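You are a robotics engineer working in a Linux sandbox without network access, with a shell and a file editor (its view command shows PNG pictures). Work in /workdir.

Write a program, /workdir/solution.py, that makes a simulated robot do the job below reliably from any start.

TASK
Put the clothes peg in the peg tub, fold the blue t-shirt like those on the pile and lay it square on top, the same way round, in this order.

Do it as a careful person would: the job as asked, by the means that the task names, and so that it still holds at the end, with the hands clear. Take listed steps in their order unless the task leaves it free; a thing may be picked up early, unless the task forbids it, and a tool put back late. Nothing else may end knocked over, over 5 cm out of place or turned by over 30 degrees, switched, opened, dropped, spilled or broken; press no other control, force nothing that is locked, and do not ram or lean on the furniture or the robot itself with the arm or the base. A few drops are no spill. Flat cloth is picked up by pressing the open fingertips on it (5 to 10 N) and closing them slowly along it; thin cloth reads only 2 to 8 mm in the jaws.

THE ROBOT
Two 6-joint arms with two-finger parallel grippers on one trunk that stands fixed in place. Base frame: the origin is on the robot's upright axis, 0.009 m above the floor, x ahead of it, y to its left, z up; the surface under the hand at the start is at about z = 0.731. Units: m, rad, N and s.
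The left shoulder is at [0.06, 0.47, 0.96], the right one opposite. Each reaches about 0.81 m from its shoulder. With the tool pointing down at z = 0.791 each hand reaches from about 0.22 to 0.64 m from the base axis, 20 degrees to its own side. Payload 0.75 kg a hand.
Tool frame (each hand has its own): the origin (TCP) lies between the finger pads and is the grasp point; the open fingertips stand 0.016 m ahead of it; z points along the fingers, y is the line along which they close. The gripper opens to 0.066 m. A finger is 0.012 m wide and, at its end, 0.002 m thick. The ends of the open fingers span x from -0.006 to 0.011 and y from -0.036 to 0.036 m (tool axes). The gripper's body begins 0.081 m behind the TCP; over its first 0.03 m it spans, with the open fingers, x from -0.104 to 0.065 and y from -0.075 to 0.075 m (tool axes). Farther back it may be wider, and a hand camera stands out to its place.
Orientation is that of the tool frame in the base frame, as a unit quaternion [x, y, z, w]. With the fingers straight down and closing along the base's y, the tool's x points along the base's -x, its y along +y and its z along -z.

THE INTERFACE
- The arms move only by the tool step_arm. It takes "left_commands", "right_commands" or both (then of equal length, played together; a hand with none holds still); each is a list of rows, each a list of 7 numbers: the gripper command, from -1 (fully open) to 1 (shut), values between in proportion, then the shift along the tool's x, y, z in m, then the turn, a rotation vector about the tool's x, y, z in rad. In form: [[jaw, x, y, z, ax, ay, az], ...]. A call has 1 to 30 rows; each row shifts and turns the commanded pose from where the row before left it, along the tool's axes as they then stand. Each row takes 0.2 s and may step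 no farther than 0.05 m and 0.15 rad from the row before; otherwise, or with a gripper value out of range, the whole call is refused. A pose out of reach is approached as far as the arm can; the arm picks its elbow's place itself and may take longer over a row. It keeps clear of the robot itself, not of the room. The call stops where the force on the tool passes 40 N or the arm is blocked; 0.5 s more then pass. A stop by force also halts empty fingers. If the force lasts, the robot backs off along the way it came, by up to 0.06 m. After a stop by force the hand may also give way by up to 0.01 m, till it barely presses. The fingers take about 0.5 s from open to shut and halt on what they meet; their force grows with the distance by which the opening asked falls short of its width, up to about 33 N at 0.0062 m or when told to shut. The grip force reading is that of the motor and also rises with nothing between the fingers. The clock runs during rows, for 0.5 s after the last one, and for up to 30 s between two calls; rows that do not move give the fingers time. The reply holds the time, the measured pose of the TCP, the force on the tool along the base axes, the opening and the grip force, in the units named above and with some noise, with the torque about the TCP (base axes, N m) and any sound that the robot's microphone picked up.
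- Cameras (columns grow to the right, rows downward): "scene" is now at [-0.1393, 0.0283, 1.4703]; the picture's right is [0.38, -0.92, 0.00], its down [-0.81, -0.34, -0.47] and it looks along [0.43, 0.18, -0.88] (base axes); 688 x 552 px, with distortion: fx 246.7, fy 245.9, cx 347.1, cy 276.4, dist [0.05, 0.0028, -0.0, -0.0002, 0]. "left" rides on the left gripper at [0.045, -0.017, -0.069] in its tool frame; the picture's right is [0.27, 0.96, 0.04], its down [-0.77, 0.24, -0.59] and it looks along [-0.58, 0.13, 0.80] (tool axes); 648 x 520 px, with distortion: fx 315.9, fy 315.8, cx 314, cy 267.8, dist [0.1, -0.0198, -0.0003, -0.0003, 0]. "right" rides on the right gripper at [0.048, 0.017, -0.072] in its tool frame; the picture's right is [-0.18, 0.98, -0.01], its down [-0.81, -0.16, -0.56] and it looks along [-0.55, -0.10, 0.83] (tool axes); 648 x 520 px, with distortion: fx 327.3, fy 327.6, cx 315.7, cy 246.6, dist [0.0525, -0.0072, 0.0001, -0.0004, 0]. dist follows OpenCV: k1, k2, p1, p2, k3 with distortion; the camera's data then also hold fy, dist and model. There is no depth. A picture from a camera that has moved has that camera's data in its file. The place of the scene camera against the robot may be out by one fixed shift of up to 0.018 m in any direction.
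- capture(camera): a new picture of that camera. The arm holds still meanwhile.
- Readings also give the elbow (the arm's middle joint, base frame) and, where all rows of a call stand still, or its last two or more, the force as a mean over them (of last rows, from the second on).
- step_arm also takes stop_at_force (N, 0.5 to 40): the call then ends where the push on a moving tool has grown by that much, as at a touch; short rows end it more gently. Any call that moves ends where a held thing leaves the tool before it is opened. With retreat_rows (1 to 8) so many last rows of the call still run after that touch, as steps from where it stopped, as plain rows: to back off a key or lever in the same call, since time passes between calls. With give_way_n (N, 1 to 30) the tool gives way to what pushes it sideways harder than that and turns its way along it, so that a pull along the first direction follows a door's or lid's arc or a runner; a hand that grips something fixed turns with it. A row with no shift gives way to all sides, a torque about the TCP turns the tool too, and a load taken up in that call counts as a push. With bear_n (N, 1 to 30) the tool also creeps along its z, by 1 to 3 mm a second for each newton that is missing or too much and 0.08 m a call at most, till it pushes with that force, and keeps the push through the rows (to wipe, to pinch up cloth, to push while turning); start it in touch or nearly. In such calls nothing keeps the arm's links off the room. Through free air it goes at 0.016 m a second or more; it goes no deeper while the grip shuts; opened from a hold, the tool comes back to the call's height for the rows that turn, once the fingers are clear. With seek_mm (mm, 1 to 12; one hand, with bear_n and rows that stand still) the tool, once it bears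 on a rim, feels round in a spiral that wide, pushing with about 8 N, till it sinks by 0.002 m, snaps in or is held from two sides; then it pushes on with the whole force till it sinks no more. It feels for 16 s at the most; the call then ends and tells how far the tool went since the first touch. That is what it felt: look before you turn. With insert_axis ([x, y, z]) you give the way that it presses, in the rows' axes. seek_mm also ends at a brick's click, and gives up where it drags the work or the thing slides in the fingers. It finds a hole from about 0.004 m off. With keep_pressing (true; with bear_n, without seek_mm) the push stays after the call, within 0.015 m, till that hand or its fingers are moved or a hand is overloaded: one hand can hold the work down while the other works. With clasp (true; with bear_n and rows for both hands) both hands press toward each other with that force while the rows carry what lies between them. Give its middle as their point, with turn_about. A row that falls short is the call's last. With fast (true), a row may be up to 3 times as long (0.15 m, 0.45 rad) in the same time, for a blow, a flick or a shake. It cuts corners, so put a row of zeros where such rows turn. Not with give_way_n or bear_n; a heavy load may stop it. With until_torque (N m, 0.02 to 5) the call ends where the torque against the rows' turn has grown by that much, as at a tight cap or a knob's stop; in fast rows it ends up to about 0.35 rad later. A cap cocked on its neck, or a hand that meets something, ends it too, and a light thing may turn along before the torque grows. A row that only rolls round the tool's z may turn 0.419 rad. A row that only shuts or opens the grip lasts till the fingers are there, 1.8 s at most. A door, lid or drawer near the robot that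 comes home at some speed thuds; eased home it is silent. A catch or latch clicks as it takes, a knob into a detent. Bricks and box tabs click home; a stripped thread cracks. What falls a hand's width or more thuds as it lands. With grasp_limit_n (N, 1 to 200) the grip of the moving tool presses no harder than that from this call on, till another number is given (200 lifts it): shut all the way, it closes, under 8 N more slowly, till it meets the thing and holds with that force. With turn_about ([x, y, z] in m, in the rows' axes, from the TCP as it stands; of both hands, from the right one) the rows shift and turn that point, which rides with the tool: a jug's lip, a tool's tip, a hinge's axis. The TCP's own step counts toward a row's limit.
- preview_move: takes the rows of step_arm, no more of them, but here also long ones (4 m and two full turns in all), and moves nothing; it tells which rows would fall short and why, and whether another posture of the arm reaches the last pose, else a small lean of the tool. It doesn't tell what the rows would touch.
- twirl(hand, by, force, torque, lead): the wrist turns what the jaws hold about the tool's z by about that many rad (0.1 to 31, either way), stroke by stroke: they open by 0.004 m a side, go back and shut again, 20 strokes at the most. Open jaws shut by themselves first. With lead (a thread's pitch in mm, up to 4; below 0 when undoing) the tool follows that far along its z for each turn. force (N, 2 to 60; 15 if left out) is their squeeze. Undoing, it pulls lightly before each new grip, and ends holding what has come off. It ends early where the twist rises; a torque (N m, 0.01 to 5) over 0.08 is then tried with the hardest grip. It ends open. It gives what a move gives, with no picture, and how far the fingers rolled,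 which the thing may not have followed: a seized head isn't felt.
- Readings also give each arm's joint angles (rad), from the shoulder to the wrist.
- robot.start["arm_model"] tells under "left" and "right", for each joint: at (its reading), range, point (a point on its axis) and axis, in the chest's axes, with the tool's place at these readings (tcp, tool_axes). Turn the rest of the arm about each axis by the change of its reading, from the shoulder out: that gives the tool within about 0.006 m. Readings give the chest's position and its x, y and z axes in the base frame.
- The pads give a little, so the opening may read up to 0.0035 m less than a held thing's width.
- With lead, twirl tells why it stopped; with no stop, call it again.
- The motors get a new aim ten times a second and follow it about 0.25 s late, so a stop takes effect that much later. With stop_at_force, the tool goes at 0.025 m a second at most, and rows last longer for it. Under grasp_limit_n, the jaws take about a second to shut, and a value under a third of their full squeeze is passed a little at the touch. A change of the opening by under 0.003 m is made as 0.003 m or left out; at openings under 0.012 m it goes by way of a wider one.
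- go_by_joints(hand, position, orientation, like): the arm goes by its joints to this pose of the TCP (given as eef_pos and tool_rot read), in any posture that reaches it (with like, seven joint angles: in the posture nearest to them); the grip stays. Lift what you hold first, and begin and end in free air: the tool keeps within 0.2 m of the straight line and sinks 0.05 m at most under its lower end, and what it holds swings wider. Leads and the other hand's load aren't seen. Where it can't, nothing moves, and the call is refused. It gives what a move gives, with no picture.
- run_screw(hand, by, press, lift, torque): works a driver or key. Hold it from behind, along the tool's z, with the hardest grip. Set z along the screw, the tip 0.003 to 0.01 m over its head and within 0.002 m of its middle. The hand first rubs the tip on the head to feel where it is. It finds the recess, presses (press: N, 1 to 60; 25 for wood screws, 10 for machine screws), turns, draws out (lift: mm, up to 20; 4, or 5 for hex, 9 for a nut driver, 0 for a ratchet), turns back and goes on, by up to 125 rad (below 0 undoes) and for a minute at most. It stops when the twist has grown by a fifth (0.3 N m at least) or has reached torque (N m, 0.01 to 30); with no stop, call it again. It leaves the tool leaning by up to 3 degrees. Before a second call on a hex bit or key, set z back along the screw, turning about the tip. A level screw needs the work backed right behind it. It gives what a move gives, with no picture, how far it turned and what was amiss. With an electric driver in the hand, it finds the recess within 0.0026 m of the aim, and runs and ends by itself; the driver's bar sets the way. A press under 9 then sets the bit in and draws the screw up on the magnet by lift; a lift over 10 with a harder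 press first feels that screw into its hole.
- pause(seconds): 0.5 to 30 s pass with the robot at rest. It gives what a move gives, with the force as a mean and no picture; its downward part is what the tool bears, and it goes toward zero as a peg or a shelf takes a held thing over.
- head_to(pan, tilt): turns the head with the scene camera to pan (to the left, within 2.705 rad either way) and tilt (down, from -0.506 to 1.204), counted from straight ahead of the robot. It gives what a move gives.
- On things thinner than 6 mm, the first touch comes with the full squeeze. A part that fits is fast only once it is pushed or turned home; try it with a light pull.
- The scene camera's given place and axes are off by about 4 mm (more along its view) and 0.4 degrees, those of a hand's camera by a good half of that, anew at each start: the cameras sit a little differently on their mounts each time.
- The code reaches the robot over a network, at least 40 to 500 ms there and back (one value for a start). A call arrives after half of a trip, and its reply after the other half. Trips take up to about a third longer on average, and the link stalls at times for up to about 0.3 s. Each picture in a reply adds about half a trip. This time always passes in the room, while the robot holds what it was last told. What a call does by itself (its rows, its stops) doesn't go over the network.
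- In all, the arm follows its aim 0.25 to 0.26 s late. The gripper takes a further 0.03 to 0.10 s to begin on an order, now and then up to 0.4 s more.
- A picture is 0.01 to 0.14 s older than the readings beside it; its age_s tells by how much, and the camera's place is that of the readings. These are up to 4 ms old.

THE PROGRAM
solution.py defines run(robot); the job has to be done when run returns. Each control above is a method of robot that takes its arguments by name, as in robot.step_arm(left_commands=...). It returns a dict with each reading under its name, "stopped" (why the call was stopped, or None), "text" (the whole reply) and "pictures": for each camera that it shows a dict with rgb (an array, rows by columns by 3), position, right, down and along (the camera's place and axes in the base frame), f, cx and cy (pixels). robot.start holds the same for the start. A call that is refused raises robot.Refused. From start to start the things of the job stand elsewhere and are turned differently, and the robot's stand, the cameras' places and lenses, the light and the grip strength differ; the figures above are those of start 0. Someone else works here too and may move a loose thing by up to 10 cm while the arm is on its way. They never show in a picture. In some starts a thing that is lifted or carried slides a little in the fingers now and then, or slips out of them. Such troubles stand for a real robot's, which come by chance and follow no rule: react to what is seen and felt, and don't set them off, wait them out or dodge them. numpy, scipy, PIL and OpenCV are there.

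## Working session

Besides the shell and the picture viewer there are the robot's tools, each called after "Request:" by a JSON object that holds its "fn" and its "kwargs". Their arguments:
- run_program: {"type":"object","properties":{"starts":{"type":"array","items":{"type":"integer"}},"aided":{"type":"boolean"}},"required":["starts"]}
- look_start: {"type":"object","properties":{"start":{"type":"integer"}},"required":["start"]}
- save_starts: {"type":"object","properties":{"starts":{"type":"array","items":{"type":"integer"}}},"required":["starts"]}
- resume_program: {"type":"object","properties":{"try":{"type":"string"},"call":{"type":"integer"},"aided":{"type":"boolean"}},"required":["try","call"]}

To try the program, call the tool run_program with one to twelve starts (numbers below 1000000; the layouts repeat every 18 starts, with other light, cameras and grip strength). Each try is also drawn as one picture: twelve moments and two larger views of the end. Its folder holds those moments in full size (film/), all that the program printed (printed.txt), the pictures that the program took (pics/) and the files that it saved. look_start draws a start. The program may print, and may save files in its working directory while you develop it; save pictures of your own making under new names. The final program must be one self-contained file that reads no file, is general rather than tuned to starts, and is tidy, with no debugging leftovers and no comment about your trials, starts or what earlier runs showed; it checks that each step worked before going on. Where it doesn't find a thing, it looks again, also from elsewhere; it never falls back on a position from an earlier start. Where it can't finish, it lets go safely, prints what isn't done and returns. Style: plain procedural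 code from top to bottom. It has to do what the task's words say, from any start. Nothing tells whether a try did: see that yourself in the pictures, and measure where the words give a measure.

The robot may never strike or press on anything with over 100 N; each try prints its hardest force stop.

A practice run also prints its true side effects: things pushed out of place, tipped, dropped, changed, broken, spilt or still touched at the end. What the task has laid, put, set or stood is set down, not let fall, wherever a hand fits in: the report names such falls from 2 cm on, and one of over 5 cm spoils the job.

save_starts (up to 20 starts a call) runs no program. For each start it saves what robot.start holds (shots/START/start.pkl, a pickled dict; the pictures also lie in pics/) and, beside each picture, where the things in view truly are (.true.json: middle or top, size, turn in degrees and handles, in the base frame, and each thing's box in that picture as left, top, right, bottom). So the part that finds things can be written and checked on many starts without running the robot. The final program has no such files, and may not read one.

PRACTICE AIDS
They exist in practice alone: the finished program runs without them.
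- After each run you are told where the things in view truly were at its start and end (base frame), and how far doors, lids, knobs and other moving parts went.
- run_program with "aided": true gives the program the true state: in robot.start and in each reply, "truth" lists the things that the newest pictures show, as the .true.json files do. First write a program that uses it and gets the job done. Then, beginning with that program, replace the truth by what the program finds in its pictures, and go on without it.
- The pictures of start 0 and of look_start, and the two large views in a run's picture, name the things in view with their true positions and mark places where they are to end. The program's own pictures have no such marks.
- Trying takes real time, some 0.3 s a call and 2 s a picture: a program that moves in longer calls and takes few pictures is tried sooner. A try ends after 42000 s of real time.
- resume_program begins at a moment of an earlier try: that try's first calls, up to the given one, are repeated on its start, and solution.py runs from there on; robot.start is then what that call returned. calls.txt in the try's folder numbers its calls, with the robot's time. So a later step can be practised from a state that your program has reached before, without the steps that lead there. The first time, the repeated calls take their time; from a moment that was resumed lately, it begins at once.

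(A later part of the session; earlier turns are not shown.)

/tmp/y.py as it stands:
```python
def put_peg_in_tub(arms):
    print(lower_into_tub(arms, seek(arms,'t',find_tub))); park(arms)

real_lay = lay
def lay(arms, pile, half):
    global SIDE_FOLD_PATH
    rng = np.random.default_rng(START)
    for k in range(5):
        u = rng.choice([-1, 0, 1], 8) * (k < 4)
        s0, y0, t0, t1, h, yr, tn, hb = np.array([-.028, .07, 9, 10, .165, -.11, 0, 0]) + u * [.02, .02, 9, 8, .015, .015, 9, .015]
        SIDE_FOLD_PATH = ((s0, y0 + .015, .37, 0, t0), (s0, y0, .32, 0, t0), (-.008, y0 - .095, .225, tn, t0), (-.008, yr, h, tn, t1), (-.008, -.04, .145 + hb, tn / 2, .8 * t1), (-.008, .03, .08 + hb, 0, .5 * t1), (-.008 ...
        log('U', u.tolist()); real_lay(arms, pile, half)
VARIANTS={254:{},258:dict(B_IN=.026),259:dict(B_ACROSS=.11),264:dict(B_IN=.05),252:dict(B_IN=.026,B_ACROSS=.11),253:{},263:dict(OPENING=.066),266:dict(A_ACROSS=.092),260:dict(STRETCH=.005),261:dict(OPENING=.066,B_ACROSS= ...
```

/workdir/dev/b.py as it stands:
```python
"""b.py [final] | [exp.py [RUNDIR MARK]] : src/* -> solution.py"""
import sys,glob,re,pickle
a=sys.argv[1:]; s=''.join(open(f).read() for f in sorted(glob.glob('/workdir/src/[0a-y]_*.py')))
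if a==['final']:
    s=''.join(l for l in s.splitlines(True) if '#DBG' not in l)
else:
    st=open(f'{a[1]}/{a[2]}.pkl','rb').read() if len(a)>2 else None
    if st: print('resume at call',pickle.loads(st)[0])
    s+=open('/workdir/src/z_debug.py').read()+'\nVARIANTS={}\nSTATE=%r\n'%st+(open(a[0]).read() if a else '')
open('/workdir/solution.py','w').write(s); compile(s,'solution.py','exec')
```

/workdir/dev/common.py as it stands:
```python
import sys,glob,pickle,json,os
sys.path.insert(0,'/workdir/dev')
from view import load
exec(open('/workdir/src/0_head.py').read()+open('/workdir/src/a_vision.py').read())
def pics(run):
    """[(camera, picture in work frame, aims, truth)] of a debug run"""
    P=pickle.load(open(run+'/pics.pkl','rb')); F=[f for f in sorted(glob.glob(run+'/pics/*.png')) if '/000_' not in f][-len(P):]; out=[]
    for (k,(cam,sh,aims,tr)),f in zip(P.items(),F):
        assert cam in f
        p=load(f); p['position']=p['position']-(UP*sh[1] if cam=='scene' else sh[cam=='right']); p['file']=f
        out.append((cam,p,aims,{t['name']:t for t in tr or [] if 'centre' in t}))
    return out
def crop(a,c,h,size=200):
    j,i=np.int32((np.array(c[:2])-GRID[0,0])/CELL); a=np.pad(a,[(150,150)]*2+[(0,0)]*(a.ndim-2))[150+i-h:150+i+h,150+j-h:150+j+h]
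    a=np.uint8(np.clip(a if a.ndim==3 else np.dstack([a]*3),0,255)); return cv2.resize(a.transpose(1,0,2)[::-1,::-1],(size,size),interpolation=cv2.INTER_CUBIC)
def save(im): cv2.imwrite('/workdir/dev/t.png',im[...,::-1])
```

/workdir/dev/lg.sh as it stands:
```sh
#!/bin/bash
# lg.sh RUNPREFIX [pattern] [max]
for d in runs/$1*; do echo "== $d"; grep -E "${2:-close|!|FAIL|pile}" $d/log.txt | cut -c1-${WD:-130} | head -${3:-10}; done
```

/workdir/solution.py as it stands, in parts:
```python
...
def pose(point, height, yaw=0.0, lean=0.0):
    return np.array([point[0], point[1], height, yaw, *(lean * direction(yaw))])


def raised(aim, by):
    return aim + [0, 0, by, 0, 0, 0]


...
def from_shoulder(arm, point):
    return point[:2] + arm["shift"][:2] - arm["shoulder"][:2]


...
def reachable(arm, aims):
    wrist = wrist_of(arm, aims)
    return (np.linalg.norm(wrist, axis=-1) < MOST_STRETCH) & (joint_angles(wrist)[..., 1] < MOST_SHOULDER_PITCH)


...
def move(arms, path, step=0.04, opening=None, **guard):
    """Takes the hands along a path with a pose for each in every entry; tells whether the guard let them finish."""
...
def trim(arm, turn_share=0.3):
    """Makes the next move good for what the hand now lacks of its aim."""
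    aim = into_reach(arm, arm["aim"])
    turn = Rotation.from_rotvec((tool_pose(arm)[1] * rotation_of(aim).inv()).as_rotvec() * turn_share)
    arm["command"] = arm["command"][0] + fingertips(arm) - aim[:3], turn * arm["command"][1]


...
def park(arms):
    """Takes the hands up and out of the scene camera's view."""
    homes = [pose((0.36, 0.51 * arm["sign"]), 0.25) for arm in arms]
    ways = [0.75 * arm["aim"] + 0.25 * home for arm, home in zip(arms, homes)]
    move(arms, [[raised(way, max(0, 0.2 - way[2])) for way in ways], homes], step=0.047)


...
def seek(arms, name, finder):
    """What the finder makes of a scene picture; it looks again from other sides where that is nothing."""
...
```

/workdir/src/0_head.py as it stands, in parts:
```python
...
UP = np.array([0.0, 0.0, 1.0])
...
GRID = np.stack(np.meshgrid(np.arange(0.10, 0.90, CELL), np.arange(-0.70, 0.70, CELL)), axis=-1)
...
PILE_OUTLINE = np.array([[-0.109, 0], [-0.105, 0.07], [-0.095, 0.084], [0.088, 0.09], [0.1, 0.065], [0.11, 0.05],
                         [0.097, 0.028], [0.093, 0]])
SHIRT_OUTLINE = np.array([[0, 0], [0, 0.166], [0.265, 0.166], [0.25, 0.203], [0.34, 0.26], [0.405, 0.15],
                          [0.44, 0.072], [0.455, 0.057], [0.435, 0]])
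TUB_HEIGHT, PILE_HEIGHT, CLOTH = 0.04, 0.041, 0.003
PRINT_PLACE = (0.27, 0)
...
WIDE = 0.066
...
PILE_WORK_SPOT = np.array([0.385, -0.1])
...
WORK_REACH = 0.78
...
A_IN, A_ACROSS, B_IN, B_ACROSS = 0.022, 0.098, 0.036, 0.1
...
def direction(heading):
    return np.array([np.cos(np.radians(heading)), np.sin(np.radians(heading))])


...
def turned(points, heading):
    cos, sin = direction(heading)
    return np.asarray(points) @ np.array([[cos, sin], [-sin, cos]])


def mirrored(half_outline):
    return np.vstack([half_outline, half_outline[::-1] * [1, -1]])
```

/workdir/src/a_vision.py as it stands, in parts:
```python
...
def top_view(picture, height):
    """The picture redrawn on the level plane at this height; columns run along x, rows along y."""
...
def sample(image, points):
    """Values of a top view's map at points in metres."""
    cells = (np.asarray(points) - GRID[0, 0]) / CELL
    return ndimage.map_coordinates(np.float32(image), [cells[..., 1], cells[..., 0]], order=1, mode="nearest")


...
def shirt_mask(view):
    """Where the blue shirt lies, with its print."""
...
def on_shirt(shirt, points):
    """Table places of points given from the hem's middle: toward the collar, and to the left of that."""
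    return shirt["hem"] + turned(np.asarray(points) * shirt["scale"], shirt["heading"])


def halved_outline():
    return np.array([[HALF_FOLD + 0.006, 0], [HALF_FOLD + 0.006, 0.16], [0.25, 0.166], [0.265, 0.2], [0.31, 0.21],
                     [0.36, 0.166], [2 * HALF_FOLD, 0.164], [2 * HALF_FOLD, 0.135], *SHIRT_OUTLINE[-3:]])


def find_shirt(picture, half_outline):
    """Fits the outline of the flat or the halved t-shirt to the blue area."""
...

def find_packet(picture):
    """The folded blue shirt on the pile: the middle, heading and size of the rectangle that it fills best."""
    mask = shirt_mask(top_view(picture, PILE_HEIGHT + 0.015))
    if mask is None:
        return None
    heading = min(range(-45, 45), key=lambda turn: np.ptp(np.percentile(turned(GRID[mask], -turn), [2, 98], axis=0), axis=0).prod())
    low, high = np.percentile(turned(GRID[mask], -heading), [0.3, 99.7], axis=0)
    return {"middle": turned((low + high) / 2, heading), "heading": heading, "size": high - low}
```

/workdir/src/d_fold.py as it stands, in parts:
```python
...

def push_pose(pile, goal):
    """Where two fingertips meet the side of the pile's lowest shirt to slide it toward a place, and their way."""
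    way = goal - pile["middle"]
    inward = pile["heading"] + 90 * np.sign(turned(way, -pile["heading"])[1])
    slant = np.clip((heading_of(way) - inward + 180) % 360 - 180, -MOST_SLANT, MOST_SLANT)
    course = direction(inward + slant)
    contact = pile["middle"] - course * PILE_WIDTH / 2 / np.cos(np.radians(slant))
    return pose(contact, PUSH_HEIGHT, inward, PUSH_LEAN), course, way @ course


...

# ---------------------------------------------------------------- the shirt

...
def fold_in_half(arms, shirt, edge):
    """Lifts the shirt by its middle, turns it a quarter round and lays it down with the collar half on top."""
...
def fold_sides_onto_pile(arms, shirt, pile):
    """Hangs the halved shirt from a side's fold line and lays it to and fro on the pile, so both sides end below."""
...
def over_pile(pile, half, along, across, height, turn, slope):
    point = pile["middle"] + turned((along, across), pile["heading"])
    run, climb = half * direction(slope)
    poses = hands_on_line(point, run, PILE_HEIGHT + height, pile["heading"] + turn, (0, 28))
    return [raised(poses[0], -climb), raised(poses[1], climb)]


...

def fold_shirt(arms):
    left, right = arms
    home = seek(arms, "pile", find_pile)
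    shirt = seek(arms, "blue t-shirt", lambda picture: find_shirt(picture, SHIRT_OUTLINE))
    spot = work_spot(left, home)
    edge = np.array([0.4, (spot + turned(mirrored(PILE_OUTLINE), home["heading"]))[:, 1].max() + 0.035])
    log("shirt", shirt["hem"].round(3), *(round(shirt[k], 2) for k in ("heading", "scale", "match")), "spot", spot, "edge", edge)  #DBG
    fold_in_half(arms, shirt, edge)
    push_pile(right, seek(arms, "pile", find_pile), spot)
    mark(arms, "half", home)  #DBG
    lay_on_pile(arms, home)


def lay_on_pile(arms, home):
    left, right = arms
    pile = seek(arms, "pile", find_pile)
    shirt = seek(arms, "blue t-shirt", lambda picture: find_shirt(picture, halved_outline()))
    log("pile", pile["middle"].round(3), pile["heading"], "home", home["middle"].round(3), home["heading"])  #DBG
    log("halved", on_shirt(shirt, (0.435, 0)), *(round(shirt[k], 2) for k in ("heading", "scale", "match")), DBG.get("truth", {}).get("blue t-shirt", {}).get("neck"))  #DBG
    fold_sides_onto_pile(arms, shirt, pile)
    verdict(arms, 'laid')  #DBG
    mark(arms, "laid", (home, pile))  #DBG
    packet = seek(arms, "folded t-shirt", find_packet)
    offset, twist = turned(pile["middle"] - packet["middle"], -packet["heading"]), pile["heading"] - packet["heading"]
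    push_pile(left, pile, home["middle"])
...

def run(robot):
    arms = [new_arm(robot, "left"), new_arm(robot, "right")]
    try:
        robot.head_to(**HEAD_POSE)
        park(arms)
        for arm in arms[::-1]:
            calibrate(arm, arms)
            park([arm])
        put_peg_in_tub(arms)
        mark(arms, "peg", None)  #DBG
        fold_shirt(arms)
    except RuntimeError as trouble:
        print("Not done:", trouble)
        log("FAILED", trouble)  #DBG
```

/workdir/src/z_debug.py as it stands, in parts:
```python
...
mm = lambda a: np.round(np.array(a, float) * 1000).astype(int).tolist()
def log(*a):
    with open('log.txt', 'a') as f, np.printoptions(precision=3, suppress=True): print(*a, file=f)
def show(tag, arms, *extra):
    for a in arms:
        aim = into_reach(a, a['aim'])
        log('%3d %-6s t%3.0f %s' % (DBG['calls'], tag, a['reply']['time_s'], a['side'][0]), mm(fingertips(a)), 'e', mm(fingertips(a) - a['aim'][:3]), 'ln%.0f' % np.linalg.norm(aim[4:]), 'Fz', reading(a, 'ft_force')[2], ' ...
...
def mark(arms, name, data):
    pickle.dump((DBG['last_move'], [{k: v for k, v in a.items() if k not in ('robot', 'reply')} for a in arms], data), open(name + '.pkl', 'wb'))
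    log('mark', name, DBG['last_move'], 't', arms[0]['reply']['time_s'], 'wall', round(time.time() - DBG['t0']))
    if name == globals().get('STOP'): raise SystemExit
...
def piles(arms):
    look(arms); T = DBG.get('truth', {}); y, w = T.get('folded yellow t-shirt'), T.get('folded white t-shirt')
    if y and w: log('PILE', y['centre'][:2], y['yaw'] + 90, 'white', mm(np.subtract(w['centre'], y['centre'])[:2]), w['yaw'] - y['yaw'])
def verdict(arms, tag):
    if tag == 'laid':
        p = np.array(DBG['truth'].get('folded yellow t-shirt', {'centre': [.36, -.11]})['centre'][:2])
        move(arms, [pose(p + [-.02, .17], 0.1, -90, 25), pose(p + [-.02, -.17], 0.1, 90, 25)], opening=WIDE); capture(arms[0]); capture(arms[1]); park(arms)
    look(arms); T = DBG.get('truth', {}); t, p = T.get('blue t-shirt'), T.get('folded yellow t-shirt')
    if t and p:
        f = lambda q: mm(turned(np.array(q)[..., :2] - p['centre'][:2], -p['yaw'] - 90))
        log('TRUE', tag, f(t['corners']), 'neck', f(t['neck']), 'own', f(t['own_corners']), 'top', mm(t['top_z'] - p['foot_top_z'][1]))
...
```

View /workdir/runs/025_start258/film.png

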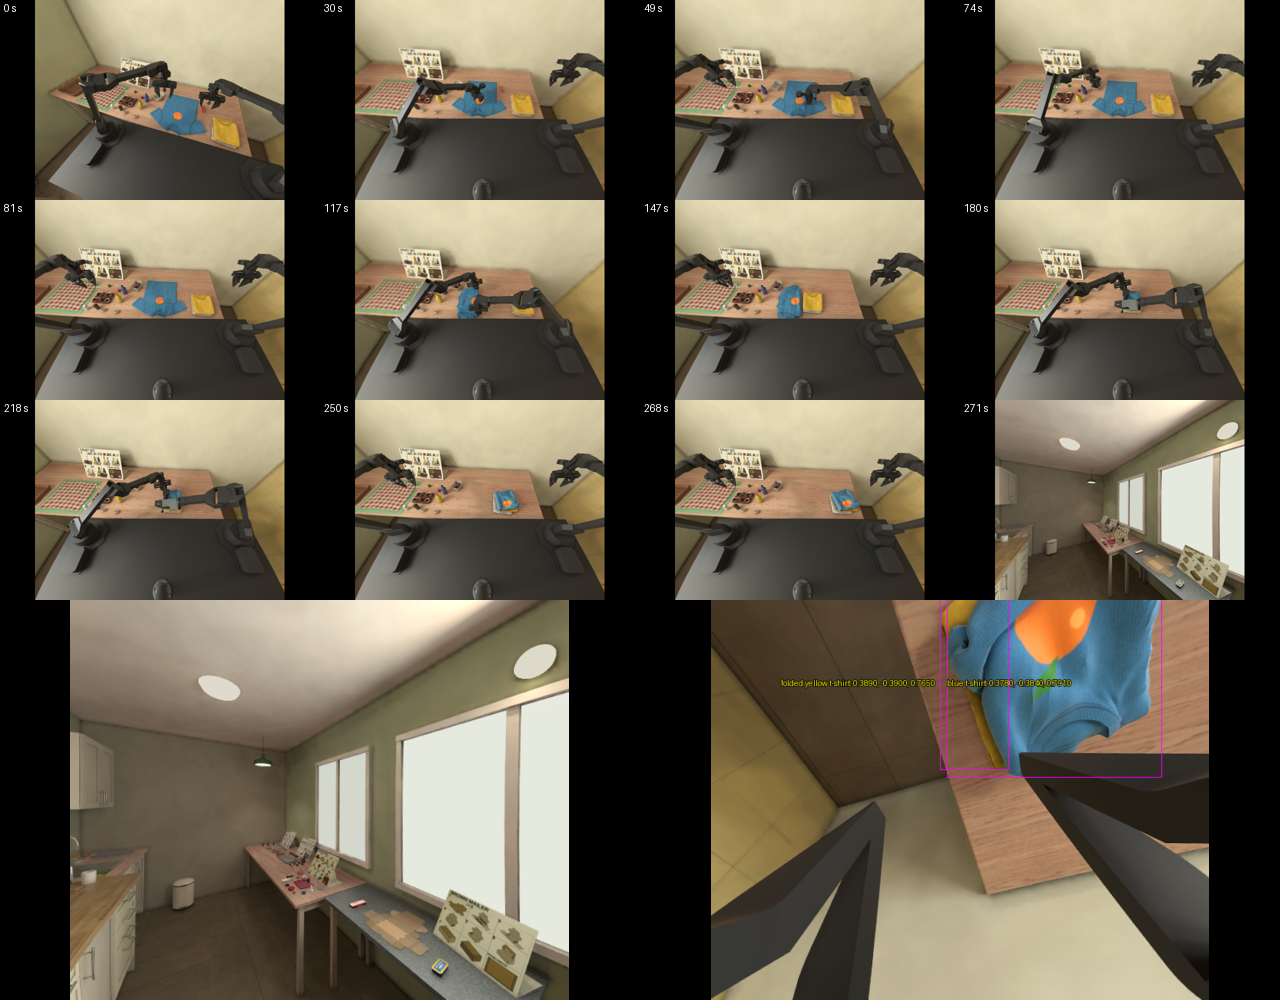

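```bash
cd /workdir
python3 - <<'E'
import re
p='/workdir/src/d_fold.py'; s=open(p).read()
a=s.index('def push_pose'); b=s.index('# ---------------------------------------------------------------- the shirt')
s=s[:a]+'''def pile_arc(pile, goal):
    """The turn and the leftward length of the gentle arc on which the pile, going sideways, ends most like the goal."""
    way = goal["middle"] - pile["middle"]
    turns = np.linspace(-1, 1, 41) * PUSH_CURVE * np.linalg.norm(way)
    misses = way @ direction(pile["heading"] + turns / 2)
    turn = turns[np.argmin(np.hypot(misses / 0.015, (pile["heading"] + turns - goal["heading"]) / 7))]
    return turn, way @ direction(pile["heading"] + turn / 2 + 90)


def along_arc(pile, turn, length):
    return {"middle": pile["middle"] + length * direction(pile["heading"] + turn / 2 + 90),
            "heading": pile["heading"] + turn}


def on_pile(pile, points):
    """Table places of points given from the pile's middle: toward the collar, and to the left of that."""
    return pile["middle"] + turned(points, pile["heading"])


def push_pile(arms, pile, turn, length):
    """Pushes the pile along an arc with two fingers against its side, as far as the hand reaches."""
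    side = np.sign(length)
    contact = (0.01 * np.radians(turn) / length, -side * PILE_OUTLINE[:, 1].max())
    places = [along_arc(pile, share * turn, share * length) for share in np.linspace(0, 1, 12)]
    path = [pose(on_pile(place, contact), PUSH_HEIGHT, place["heading"] + 90 * side, PUSH_LEAN) for place in places]
    forward = np.array([*direction(path[0][3]), 0, 0, 0, 0])
    begin = path[0] - 0.04 * forward
    arm = arms[1] if reachable(arms[1], begin + 0.02 * forward) or side > 0 else arms[0]
    move([arm], [raised(begin, 0.16), raised(begin, 0.02)], opening=WIDE)
    trim(arm)
    move([arm], [begin, begin + 0.02 * forward], step=0.01)
    trim(arm)
    reach = max(PUSH_REACH, np.linalg.norm(from_shoulder(arm, path[0])) + 0.025)
    move([arm], [aim for aim in path if np.linalg.norm(from_shoulder(arm, aim)) < reach], stop_at_force=25)
    show("push", [arm], "turn %.0f len %.3f" % (turn, length))  #DBG
    away = raised(arm["aim"] - 0.03 * forward, 0.006)
    move([arm], [away, raised(away, 0.14)])
    park([arm])


def slide_pile(arms, finder, goal):
    """Slides the pile sideways to the goal in short pushes, looking after each; gives where it then lies."""
    for _ in range(7):
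        pile = seek(arms, "pile", finder)
        turn, length = pile_arc(pile, goal)
        piles(pile)  #DBG
        if goal["leeway"][0] < -length < goal["leeway"][1]:
            return pile
        pushes = np.ceil(abs(length) / LONGEST_PUSH)
        push_pile(arms, pile, turn / pushes, length / pushes)
    raise RuntimeError("the pile could not be slid to its place")


def work_spot(left, pile):
    """The nearest place for the pile in which the left hand reaches beyond its right edge."""
    spot = along_arc(pile, *pile_arc(pile, PILE_WORK_SPOT))
    while np.linalg.norm(from_shoulder(left, on_pile(spot, (0.06, -0.12)))) > WORK_REACH and spot["middle"][1] < 0:
        spot = along_arc(spot, 0, 0.005)
    return {**spot, "leeway": (-0.015, 0.1)}


'''+s[b:]
a=s.index('def fold_shirt'); b=s.index('def run(')
s=s[:a]+'''def fold_shirt(arms):
    home = {**seek(arms, "pile", find_pile), "leeway": (-0.03, 0.015)}
    shirt = seek(arms, "blue t-shirt", lambda picture: find_shirt(picture, SHIRT_OUTLINE))
    spot = work_spot(arms[0], home)
    edge = np.array([0.4, on_pile(spot, mirrored(PILE_OUTLINE))[:, 1].max() + 0.035])
    log("shirt", shirt["hem"].round(3), *(round(shirt[k], 2) for k in ("heading", "scale", "match")), "spot", spot, "edge", edge)  #DBG
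    fold_in_half(arms, shirt, edge)
    pile = slide_pile(arms, find_pile, spot)
    mark(arms, "half", (home, pile))  #DBG
    lay_on_pile(arms, home, pile)


def lay_on_pile(arms, home, pile):
    shirt = seek(arms, "blue t-shirt", lambda picture: find_shirt(picture, halved_outline()))
    log("halved", on_shirt(shirt, (0.435, 0)), *(round(shirt[k], 2) for k in ("heading", "scale", "match")), DBG.get("truth", {}).get("blue t-shirt", {}).get("neck"))  #DBG
    fold_sides_onto_pile(arms, shirt, pile)
    verdict(arms, 'laid')  #DBG
    mark(arms, "laid", (home, pile))  #DBG
    packet = seek(arms, "folded t-shirt", find_packet)
    slide_pile(arms, lambda picture: find_covered_pile(picture, pile, packet), home)
    verdict(arms, 'end')  #DBG


'''+s[b:]
s=s.replace('''    point = pile["middle"] + turned((along, across), pile["heading"])
''','''    point = on_pile(pile, (along, across))
''')
open(p,'w').write(s)
p='/workdir/src/a_vision.py'; s=open(p).read()
s=s[:s.index('\ndef find_packet')]+'''def find_packet(picture):
    """The points that the folded blue shirt covers on top of the pile."""
    mask = shirt_mask(top_view(picture, PACKET_HEIGHT))
    return None if mask is None else GRID[mask]


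def find_covered_pile(picture, pile, packet):
    """Where the pile lies now, from how the folded shirt on it has moved since both were seen."""
    mask = shirt_mask(top_view(picture, PACKET_HEIGHT))
    if mask is None:
        return None
    before, now = packet.mean(0), GRID[mask].mean(0)
    turn = max(range(-40, 41), key=lambda turn: sample(mask, now + turned(packet - before, turn)).sum())
    return {"middle": now + turned(pile["middle"] - before, turn), "heading": pile["heading"] + turn}

'''
open(p,'w').write(s)
p='/workdir/src/0_head.py'; s=open(p).read()
s=s.replace('TUB_HEIGHT, PILE_HEIGHT, CLOTH = 0.04, 0.041, 0.003','TUB_HEIGHT, PILE_HEIGHT, PACKET_HEIGHT, CLOTH = 0.04, 0.041, 0.058, 0.003')
s=re.sub(r'PILE_WORK_SPOT = .*\nPILE_WIDTH.*\nPUSH_HEIGHT.*\n','''PILE_WORK_SPOT = {"middle": np.array([0.385, -0.13]), "heading": 3}
PUSH_HEIGHT, PUSH_LEAN, PUSH_REACH, PUSH_CURVE, LONGEST_PUSH = 0.008, 14, 0.66, 70, 0.16
''',s)
s=re.sub(r'SIDE_FOLD_PATH = .*\n.*\n.*\n','''SIDE_FOLD_PATH = ((-0.02, 0.08, 0.37, 0, 5), (-0.02, 0.065, 0.32, 0, 5), (-0.004, -0.03, 0.225, 0, 5),
                  (-0.004, -0.118, 0.16, 0, 11), (-0.004, -0.04, 0.145, 0, 9), (-0.004, 0.03, 0.08, 0, 5),
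                  (-0.004, 0.066, 0.028, 0, 0))
''',s)
open(p,'w').write(s)
p='/workdir/src/z_debug.py'; s=open(p).read()
s=re.sub(r'def piles\(arms\):\n.*\n.*\n','''def piles(pile):
    T = DBG.get('truth', {}); y, w = T.get('folded yellow t-shirt'), T.get('folded white t-shirt')
    log('PILE seen', mm(pile['middle']), pile['heading'], *(('true', mm(y['centre'][:2]), y['yaw'] + 90, 'white', mm(np.subtract(w['centre'], y['centre'])[:2]), w['yaw'] - y['yaw']) if y and w else ()))
''',s)
open(p,'w').write(s)
E
cat /tmp/e.py > /tmp/y.py; python3 dev/b.py /tmp/y.py; python3 dev/dry.py runs/019_start121 | grep -v drawn | tail -12 | cut -c1-200
python3 - <<'E'
exec(open('/workdir/solution.py').read().split('import os, pickle')[0])
left={'shoulder':np.array([.06,.47,.96]),'shift':UP*.74}
for n,(x,y,h) in {0:(.413,-.313,11),3:(.405,-.332,18),4:(.379,-.334,-10),7:(.49,-.296,14),8:(.329,-.361,4),10:(.45,-.346,1),11:(.383,-.418,16),14:(.315,-.41,-16)}.items():
    p={'middle':np.array([x,y]),'heading':h}; s=work_spot(left,p); print(n,s['middle'].round(3),round(s['heading']),np.round(pile_arc(p,s),3),np.round(pile_arc(s,p),3))
E
```

```text
mark peg 28 t 32.300000000000004 wall 1
shirt [0.634 0.065] 179.73 0.98 0.7 spot {'middle': array([ 0.352, -0.106]), 'heading': np.float64(-10.285887944435533), 'leeway': (-0.015, 0.1)} edge [0.4   0.029]
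PILE seen [324, -320] -4
PILE seen [324, -320] -4
PILE seen [324, -320] -4
PILE seen [324, -320] -4
PILE seen [324, -320] -4
PILE seen [324, -320] -4
PILE seen [324, -320] -4
FAILED the pile could not be slid to its place
end wall 8

0 [ 0.384 -0.085] 5 [-7.246  0.23 ] [ 5.636 -0.23 ]
3 [ 0.364 -0.099] 4 [-14.925   0.237] [13.267 -0.237]
4 [ 0.386 -0.085] 4 [15.672  0.249] [-13.06   -0.249]
7 [ 0.415 -0.068] 21 [7.553 0.24 ] [-5.874 -0.24 ]
8 [ 0.351 -0.108] -13 [-16.915   0.254] [16.025 -0.254]
10 [ 0.401 -0.077] 17 [17.203  0.273] [-14.336  -0.273]
11 [ 0.356 -0.103] -4 [-21.003   0.316] [18.792 -0.316]
14 [ 0.373 -0.092] -6 [11.308  0.323] [-9.046 -0.323]
```

```bash
cd /workdir && cat > /tmp/x.py <<'E'
VARIANTS={k:dict(B_IN=.05) for k in (284,277,280,274,285,287)}
E
python3 dev/b.py /tmp/x.py
```

```text
(no output)
```

Request:
{"fn": "run_program", "kwargs": {"starts": [284,281,277,278,280,273,274,271,285,286], "aided": true}}

```text
start 284: the program ran to its end; ended at 326 s after 147 calls; force stops 0; side effects: child tee is still touched; picture: runs/026_start284/film.png
truly, at the start (base frame, m): clothes peg middle [0.481, -0.272, 0.752], turned -9.0 degrees; peg tub top [0.555, 0.27, 0.747], turned -105.0 degrees; blue t-shirt middle [0.423, -0.048, 0.747], its own corners (two of the hem, then the upper outer ends) [[0.635, -0.234, 0.745], [0.67, 0.098, 0.745], [0.299, 0.167, 0.745], [0.28, -0.279, 0.746]], the middle of its top edge [0.228, -0.018, 0.745], 98% lying open; oil bottle middle [0.366, 0.331, 0.798], turned -41.0 degrees; folded yellow t-shirt middle [0.315, -0.41, 0.775], turned -106.0 degrees; shaker cap middle [0.289, 0.361, 0.753], turned -102.0 degrees; folded white t-shirt middle [0.313, -0.411, 0.753], turned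 -108.0 degrees; peg tub middle [0.555, 0.27, 0.763], turned -105.0 degrees; vinegar bottle middle [0.528, 0.374, 0.798], turned -111.0 degrees; shaker cap middle [0.314, 0.466, 0.753], turned -110.0 degrees
truly, at the end (base frame, m): blue t-shirt middle [0.297, -0.402, 0.799], its own corners (two of the hem, then the upper outer ends) [[0.404, -0.411, 0.788], [0.383, -0.449, 0.786], [0.33, -0.373, 0.786], [0.309, -0.444, 0.794]], the middle of its top edge [0.396, -0.453, 0.797], 27% lying open; folded yellow t-shirt middle [0.309, -0.411, 0.775], turned -110.0 degrees; folded white t-shirt middle [0.309, -0.411, 0.753], turned -111.0 degrees

start 281: the program ran to its end; ended at 248 s after 136 calls; force stops 0; side effects: none; picture: runs/026_start281/film.png
truly, at the start (base frame, m): clothes peg middle [0.557, -0.247, 0.756], turned -19.0 degrees; peg tub top [0.514, 0.291, 0.752], turned -111.0 degrees; blue t-shirt middle [0.417, -0.033, 0.751], its own corners (two of the hem, then the upper outer ends) [[0.638, -0.214, 0.75], [0.568, -0.014, 0.775], [0.324, 0.23, 0.751], [0.287, -0.273, 0.75]], the middle of its top edge [0.218, -0.015, 0.75], 99% lying open; oil bottle middle [0.366, 0.344, 0.804], turned -129.0 degrees; vinegar bottle middle [0.442, 0.38, 0.804], turned -94.0 degrees; peg tub middle [0.514, 0.291, 0.769], turned -111.0 degrees; shaker cap middle [0.251, 0.384, 0.758], turned -48.0 degrees; shaker cap middle [0.292, 0.463, 0.758], turned -94.0 degrees; red cap middle [0.514, 0.405, 0.759], turned -51.0 degrees; folded yellow t-shirt middle [0.383, -0.418, 0.779], turned -74.0 degrees; pepper shaker middle [0.263, 0.515, 0.776], turned -88.0 degrees; folded white t-shirt middle [0.381, -0.414, 0.758], turned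 -76.0 degrees
truly, at the end (base frame, m): blue t-shirt middle [0.36, -0.424, 0.803], its own corners (two of the hem, then the upper outer ends) [[0.439, -0.368, 0.795], [0.433, -0.403, 0.799], [0.355, -0.383, 0.791], [0.392, -0.441, 0.8]], the middle of its top edge [0.478, -0.414, 0.791], 28% lying open; folded yellow t-shirt middle [0.38, -0.424, 0.779], turned -74.0 degrees; folded white t-shirt middle [0.381, -0.421, 0.758], turned -76.0 degrees

start 277: the program ran to its end; ended at 233 s after 134 calls; force stops 0; side effects: none; picture: runs/026_start277/film.png
truly, at the start (base frame, m): clothes peg middle [0.531, -0.106, 0.747], turned -3.0 degrees; peg tub top [0.492, 0.349, 0.743], turned -72.0 degrees; blue t-shirt middle [0.413, 0.095, 0.741], its own corners (two of the hem, then the upper outer ends) [[0.656, -0.054, 0.74], [0.632, 0.278, 0.741], [0.28, 0.339, 0.742], [0.317, -0.165, 0.742]], the middle of its top edge [0.211, 0.081, 0.74], 100% lying open; peg tub middle [0.492, 0.349, 0.758], turned -72.0 degrees; vinegar bottle middle [0.393, 0.504, 0.795], turned -79.0 degrees; oil bottle middle [0.293, 0.474, 0.795], turned -75.0 degrees; folded yellow t-shirt middle [0.49, -0.296, 0.77], turned -76.0 degrees; folded white t-shirt middle [0.489, -0.287, 0.749], turned -79.0 degrees; red cap middle [0.494, 0.567, 0.75], turned -41.0 degrees; shaker cap middle [0.236, 0.525, 0.749], turned -75.0 degrees; cruet stand middle [0.33, 0.63, 0.814], turned -76.0 degrees; green cap middle [0.445, 0.658, 0.75], turned -74.0 degrees
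truly, at the end (base frame, m): blue t-shirt middle [0.458, -0.292, 0.795], its own corners (two of the hem, then the upper outer ends) [[0.544, -0.25, 0.782], [0.543, -0.296, 0.782], [0.474, -0.246, 0.781], [0.496, -0.324, 0.79]], the middle of its top edge [0.575, -0.28, 0.782], 28% lying open; folded yellow t-shirt middle [0.488, -0.296, 0.77], turned -79.0 degrees; folded white t-shirt middle [0.489, -0.286, 0.749], turned -79.0 degrees

start 278: the program ran to its end; ended at 244 s after 131 calls; force stops 0; side effects: none; picture: runs/026_start278/film.png
truly, at the start (base frame, m): clothes peg middle [0.557, -0.214, 0.743], turned 4.0 degrees; peg tub top [0.546, 0.357, 0.74], turned -119.0 degrees; blue t-shirt middle [0.423, 0.035, 0.739], its own corners (two of the hem, then the upper outer ends) [[0.647, -0.137, 0.737], [0.655, 0.195, 0.737], [0.308, 0.286, 0.738], [0.38, -0.118, 0.762]], the middle of its top edge [0.223, 0.033, 0.737], 98% lying open; oil bottle middle [0.353, 0.422, 0.786], turned -133.0 degrees; vinegar bottle middle [0.444, 0.428, 0.786], turned -67.0 degrees; peg tub middle [0.546, 0.357, 0.756], turned -119.0 degrees; shaker cap middle [0.234, 0.447, 0.744], turned -44.0 degrees; folded yellow t-shirt middle [0.329, -0.361, 0.767], turned -86.0 degrees; red cap middle [0.491, 0.47, 0.746], turned -111.0 degrees; folded white t-shirt middle [0.33, -0.355, 0.745], turned -89.0 degrees
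truly, at the end (base frame, m): blue t-shirt middle [0.335, -0.344, 0.792], its own corners (two of the hem, then the upper outer ends) [[0.423, -0.318, 0.778], [0.415, -0.344, 0.778], [0.35, -0.3, 0.778], [0.35, -0.365, 0.786]], the middle of its top edge [0.454, -0.341, 0.779], 28% lying open; folded yellow t-shirt middle [0.346, -0.352, 0.767], turned -84.0 degrees

start 280: the program ran to its end; ended at 248 s after 143 calls; force stops 0; side effects: none; picture: runs/026_start280/film.png
truly, at the start (base frame, m): clothes peg middle [0.481, -0.145, 0.749], turned -36.0 degrees; peg tub top [0.57, 0.335, 0.745], turned -81.0 degrees; blue t-shirt middle [0.435, 0.069, 0.744], its own corners (two of the hem, then the upper outer ends) [[0.66, -0.108, 0.743], [0.671, 0.224, 0.743], [0.327, 0.32, 0.743], [0.313, -0.063, 0.762]], the middle of its top edge [0.233, 0.069, 0.743], 100% lying open; oil bottle middle [0.34, 0.419, 0.797], turned -100.0 degrees; peg tub middle [0.57, 0.335, 0.761], turned -81.0 degrees; vinegar bottle middle [0.465, 0.495, 0.797], turned -93.0 degrees; shaker cap middle [0.254, 0.444, 0.751], turned -135.0 degrees; folded yellow t-shirt middle [0.45, -0.346, 0.772], turned -89.0 degrees; folded white t-shirt middle [0.448, -0.342, 0.751], turned -92.0 degrees; shaker cap middle [0.267, 0.551, 0.751], turned -95.0 degrees; pepper shaker middle [0.253, 0.612, 0.769], turned -72.0 degrees; cruet stand middle [0.397, 0.637, 0.816], turned -97.0 degrees; red cap middle [0.541, 0.61, 0.752], turned -121.0 degrees
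truly, at the end (base frame, m): blue t-shirt middle [0.419, -0.331, 0.797], its own corners (two of the hem, then the upper outer ends) [[0.516, -0.294, 0.784], [0.492, -0.324, 0.784], [0.445, -0.29, 0.783], [0.437, -0.346, 0.799]], the middle of its top edge [0.538, -0.344, 0.784], 29% lying open; folded yellow t-shirt middle [0.434, -0.342, 0.772], turned -92.0 degrees; folded white t-shirt middle [0.438, -0.337, 0.751], turned -91.0 degrees

start 273: the program ran to its end; ended at 256 s after 130 calls; force stops 0; side effects: none; picture: runs/026_start273/film.png
truly, at the start (base frame, m): clothes peg middle [0.485, -0.141, 0.743], turned -14.0 degrees; peg tub top [0.563, 0.371, 0.739], turned -56.0 degrees; blue t-shirt middle [0.428, 0.075, 0.739], its own corners (two of the hem, then the upper outer ends) [[0.664, -0.081, 0.737], [0.643, 0.25, 0.737], [0.29, 0.312, 0.737], [0.368, -0.065, 0.763]], the middle of its top edge [0.224, 0.053, 0.737], 94% lying open; vinegar bottle middle [0.426, 0.437, 0.786], turned -137.0 degrees; oil bottle middle [0.339, 0.437, 0.786], turned -117.0 degrees; peg tub middle [0.563, 0.371, 0.755], turned -56.0 degrees; shaker cap middle [0.233, 0.454, 0.744], turned -75.0 degrees; shaker cap middle [0.237, 0.524, 0.744], turned -95.0 degrees; red cap middle [0.471, 0.603, 0.745], turned -105.0 degrees; folded yellow t-shirt middle [0.405, -0.332, 0.766], turned -72.0 degrees; cruet stand middle [0.351, 0.621, 0.803], turned -66.0 degrees; folded white t-shirt middle [0.403, -0.323, 0.745], turned -75.0 degrees
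truly, at the end (base frame, m): blue t-shirt middle [0.387, -0.328, 0.793], its own corners (two of the hem, then the upper outer ends) [[0.477, -0.281, 0.778], [0.452, -0.298, 0.778], [0.396, -0.289, 0.777], [0.427, -0.357, 0.793]], the middle of its top edge [0.501, -0.303, 0.781], 27% lying open; folded yellow t-shirt middle [0.404, -0.331, 0.766], turned -73.0 degrees; folded white t-shirt middle [0.405, -0.324, 0.745], turned -73.0 degrees

start 274: the program ran to its end; ended at 287 s after 137 calls; force stops 0; side effects: none; picture: runs/026_start274/film.png
truly, at the start (base frame, m): clothes peg middle [0.592, -0.2, 0.746], turned -7.0 degrees; peg tub top [0.566, 0.3, 0.742], turned -87.0 degrees; blue t-shirt middle [0.417, 0.041, 0.741], its own corners (two of the hem, then the upper outer ends) [[0.644, -0.13, 0.74], [0.652, 0.202, 0.741], [0.308, 0.265, 0.746], [0.295, -0.207, 0.741]], the middle of its top edge [0.215, 0.048, 0.74], 100% lying open; peg tub middle [0.566, 0.3, 0.758], turned -87.0 degrees; vinegar bottle middle [0.375, 0.447, 0.788], turned -32.0 degrees; oil bottle middle [0.304, 0.463, 0.788], turned -53.0 degrees; shaker cap middle [0.25, 0.414, 0.747], turned -47.0 degrees; red cap middle [0.542, 0.523, 0.748], turned -49.0 degrees; green cap middle [0.523, 0.578, 0.748], turned -40.0 degrees; shaker cap middle [0.231, 0.499, 0.747], turned -134.0 degrees; cruet stand middle [0.415, 0.597, 0.804], turned -127.0 degrees; pepper shaker middle [0.238, 0.577, 0.763], turned -132.0 degrees
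truly, at the end (base frame, m): blue t-shirt middle [0.381, -0.304, 0.796], its own corners (two of the hem, then the upper outer ends) [[0.48, -0.259, 0.781], [0.467, -0.325, 0.781], [0.405, -0.286, 0.781], [0.383, -0.312, 0.799]], the middle of its top edge [0.496, -0.324, 0.786], 27% lying open; folded yellow t-shirt middle [0.405, -0.317, 0.77], turned -93.0 degrees; folded white t-shirt middle [0.402, -0.298, 0.748], turned -92.0 degrees

start 271: the program ran to its end; ended at 284 s after 153 calls; force stops 0; side effects: none; picture: runs/026_start271/film.png
truly, at the start (base frame, m): clothes peg middle [0.644, -0.111, 0.742], turned 12.0 degrees; peg tub top [0.457, 0.377, 0.737], turned -50.0 degrees; blue t-shirt middle [0.414, 0.082, 0.736], its own corners (two of the hem, then the upper outer ends) [[0.658, -0.051, 0.735], [0.618, 0.278, 0.735], [0.378, 0.163, 0.748], [0.321, -0.174, 0.735]], the middle of its top edge [0.213, 0.07, 0.735], 95% lying open; folded yellow t-shirt middle [0.395, -0.312, 0.764], turned -77.0 degrees; folded white t-shirt middle [0.394, -0.304, 0.743], turned -79.0 degrees; peg tub middle [0.457, 0.377, 0.752], turned -50.0 degrees; oil bottle middle [0.283, 0.422, 0.786], turned -77.0 degrees; vinegar bottle middle [0.372, 0.475, 0.786], turned -89.0 degrees; red cap middle [0.425, 0.536, 0.744], turned -118.0 degrees
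truly, at the end (base frame, m): blue t-shirt middle [0.394, -0.294, 0.791], its own corners (two of the hem, then the upper outer ends) [[0.468, -0.254, 0.776], [0.473, -0.267, 0.776], [0.396, -0.273, 0.776], [0.414, -0.312, 0.792]], the middle of its top edge [0.516, -0.287, 0.779], 26% lying open; folded yellow t-shirt middle [0.407, -0.306, 0.764], turned -75.0 degrees; folded white t-shirt middle [0.403, -0.28, 0.743], turned -72.0 degrees

start 285: the program ran to its end; ended at 238 s after 131 calls; force stops 0; side effects: none; picture: runs/026_start285/film.png
truly, at the start (base frame, m): clothes peg middle [0.478, -0.207, 0.741], turned -40.0 degrees; peg tub top [0.655, 0.264, 0.737], turned -119.0 degrees; blue t-shirt middle [0.417, 0.033, 0.737], its own corners (two of the hem, then the upper outer ends) [[0.633, -0.156, 0.735], [0.662, 0.176, 0.736], [0.323, 0.289, 0.735], [0.266, -0.108, 0.759]], the middle of its top edge [0.216, 0.044, 0.735], 100% lying open; folded yellow t-shirt middle [0.344, -0.365, 0.765], turned -91.0 degrees; folded white t-shirt middle [0.345, -0.361, 0.743], turned -94.0 degrees; oil bottle middle [0.345, 0.395, 0.789], turned -69.0 degrees; vinegar bottle middle [0.493, 0.453, 0.789], turned -141.0 degrees; shaker cap middle [0.245, 0.452, 0.743], turned -61.0 degrees; peg tub middle [0.655, 0.264, 0.753], turned -119.0 degrees
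truly, at the end (base frame, m): blue t-shirt middle [0.334, -0.352, 0.787], its own corners (two of the hem, then the upper outer ends) [[0.418, -0.311, 0.776], [0.417, -0.363, 0.778], [0.37, -0.309, 0.776], [0.353, -0.364, 0.785]], the middle of its top edge [0.449, -0.354, 0.777], 28% lying open; folded yellow t-shirt middle [0.355, -0.366, 0.765], turned -84.0 degrees; folded white t-shirt middle [0.356, -0.355, 0.743], turned -89.0 degrees

start 286: the program ran to its end; ended at 257 s after 153 calls; force stops 0; side effects: none; picture: runs/026_start286/film.png
truly, at the start (base frame, m): clothes peg middle [0.557, -0.142, 0.741], turned 7.0 degrees; peg tub top [0.534, 0.378, 0.737], turned -54.0 degrees; blue t-shirt middle [0.433, 0.049, 0.735], its own corners (two of the hem, then the upper outer ends) [[0.668, -0.113, 0.735], [0.541, 0.128, 0.751], [0.319, 0.301, 0.735], [0.321, -0.203, 0.736]], the middle of its top edge [0.233, 0.049, 0.735], 100% lying open; oil bottle middle [0.33, 0.399, 0.785], turned -108.0 degrees; vinegar bottle middle [0.465, 0.475, 0.785], turned -64.0 degrees; peg tub middle [0.534, 0.378, 0.754], turned -54.0 degrees; shaker cap middle [0.258, 0.444, 0.742], turned -117.0 degrees; folded yellow t-shirt middle [0.451, -0.335, 0.764], turned -85.0 degrees; folded white t-shirt middle [0.451, -0.329, 0.743], turned -88.0 degrees; shaker cap middle [0.227, 0.545, 0.742], turned -36.0 degrees; cruet stand middle [0.379, 0.61, 0.803], turned -75.0 degrees
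truly, at the end (base frame, m): blue t-shirt middle [0.435, -0.333, 0.791], its own corners (two of the hem, then the upper outer ends) [[0.521, -0.318, 0.776], [0.532, -0.36, 0.776], [0.45, -0.306, 0.775], [0.46, -0.372, 0.79]], the middle of its top edge [0.55, -0.343, 0.781], 28% lying open; folded yellow t-shirt middle [0.447, -0.337, 0.764], turned -92.0 degrees; folded white t-shirt middle [0.446, -0.335, 0.743], turned -92.0 degrees
```

```bash
cd /workdir && python3 dev/v.py 026; for d in runs/026*; do echo -n "${d##*start} "; grep -E 'TRUE end|FAILED|CRASH' $d/log.txt | sed 's/own.*top/top/' | cut -c1-120; done; WD=140 dev/lg.sh 026_start284 'push|PILE| ! |TRUE laid' 30;  WD=140 dev/lg.sh 026_start271 'push|PILE| ! ' 30
```

```text
271 TRUE end [[-119, -45], [121, -62], [95, 95], [-101, 103]] neck [110, -10] top 44
273 TRUE end [[-130, -53], [100, -71], [95, 87], [-104, 88]] neck [101, -2] top 40
274 TRUE end [[87, -93], [73, 92], [-101, 121], [-129, -36]] neck [91, -2] top 58
277 TRUE end [[-136, -55], [80, -92], [82, 96], [-121, 88]] neck [88, -1] top 46
278 TRUE end [[-110, -64], [101, -92], [99, 93], [-96, 100]] neck [109, 0] top 54
280 TRUE end [[98, -89], [88, 98], [-103, 95], [-104, -70]] neck [104, 2] top 46
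281 TRUE end [[-126, -72], [94, -89], [86, 94], [-102, 94]] neck [97, -17] top 42
284 TRUE end [[84, -96], [92, 87], [-104, 92], [-118, -68]] neck [96, -10] top 44
285 TRUE end [[-127, -55], [92, -88], [82, 97], [-113, 107]] neck [95, 2] top 36
286 TRUE end [[88, -101], [96, 94], [-112, 79], [-93, -75]] neck [103, -2] top 55
== runs/026_start284
PILE seen [296, -400] -14 true [315, -410] -16.0 white [-2, -1] -2.0
 81 push   t154 r [307, -383, 9] e [4, -2, 1] ln14 Fz 0.9 mx0.02 w 66.0 turn 1 len 0.109
PILE seen [328, -298] -15 true [349, -307] -16.0 white [-5, -8] 1.0
 87 push   t174 r [339, -280, 10] e [0, 0, 2] ln14 Fz 1.4 mx0.02 w 66.0 turn 3 len 0.111
PILE seen [360, -190] -13 true [380, -199] -14.0 white [-4, -7] 0.0
 93 push   t194 r [374, -173, 9] e [2, -1, 1] ln14 Fz 0.8 mx0.00 w 66.0 turn 3 len 0.110
PILE seen [388, -80] -13 true [380, -199] -14.0 white [-4, -7] 0.0
TRUE laid [[83, -96], [93, 85], [-104, 93], [-120, -69]] neck [96, -10] own [[90, 32], [83, -10], [7, 43], [11, -30]] top 43
PILE seen [388, -80] -13 true [407, -88] -11.0 white [-3, -4] 0.0
128 push   t271 l [403, -75, 14] e [12, 7, 6] ln21 Fz 10.0 mx0.46 w 65.9 turn -2 len -0.111
PILE seen [376, -165] -13 true [396, -174] -12.0 white [-2, -4] -1.0
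134 push   t292 r [375, -198, 9] e [1, 2, 1] ln14 Fz 0.7 mx0.10 w 65.6 turn -3 len -0.124
PILE seen [337, -284] -22 true [357, -297] -21.0 white [-1, 0] 0.0
140 push   t314 r [311, -308, 9] e [0, 3, 1] ln14 Fz -0.6 mx0.03 w 65.6 turn 7 len -0.122
PILE seen [292, -396] -21 true [309, -411] -20.0 white [0, 0] -1.0
== runs/026_start271
PILE seen [380, -304] 14 true [395, -312] 13.0 white [-1, 8] -2.0
 91 push   t150 r [360, -285, 10] e [0, 1, 2] ln14 Fz 0.6 mx0.00 w 66.0 turn -7 len 0.111
PILE seen [346, -172] 18 true [360, -175] 17.0 white [0, 1] 0.0
 97 push   t169 r [336, -181, 10] e [6, 2, 2] ln14 Fz 0.7 mx-0.04 w 66.0 turn -6 len 0.083
PILE seen [312, -74] 21 true [360, -175] 17.0 white [0, 1] 0.0
PILE seen [312, -74] 21 true [323, -82] 19.0 white [2, 4] 1.0
134 push   t242 r [326, -91, 14] e [-5, 9, 6] ln14 Fz 4.2 mx0.21 w 66.0 turn -4 len -0.120
PILE seen [358, -161] 20 true [365, -176] 20.0 white [-2, 12] 2.0
140 push   t260 r [390, -198, 15] e [-2, 11, 7] ln14 Fz 5.3 mx0.20 w 66.0 turn -10 len -0.144
PILE seen [393, -274] 13 true [402, -291] 14.0 white [-3, 26] 4.0
146 push   t275 r [377, -206, 13] e [-1, 6, 5] ln14 Fz 1.9 mx0.11 w 66.0 turn 0 len -0.026
PILE seen [398, -289] 14 true [407, -306] 15.0 white [-4, 26] 3.0
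```

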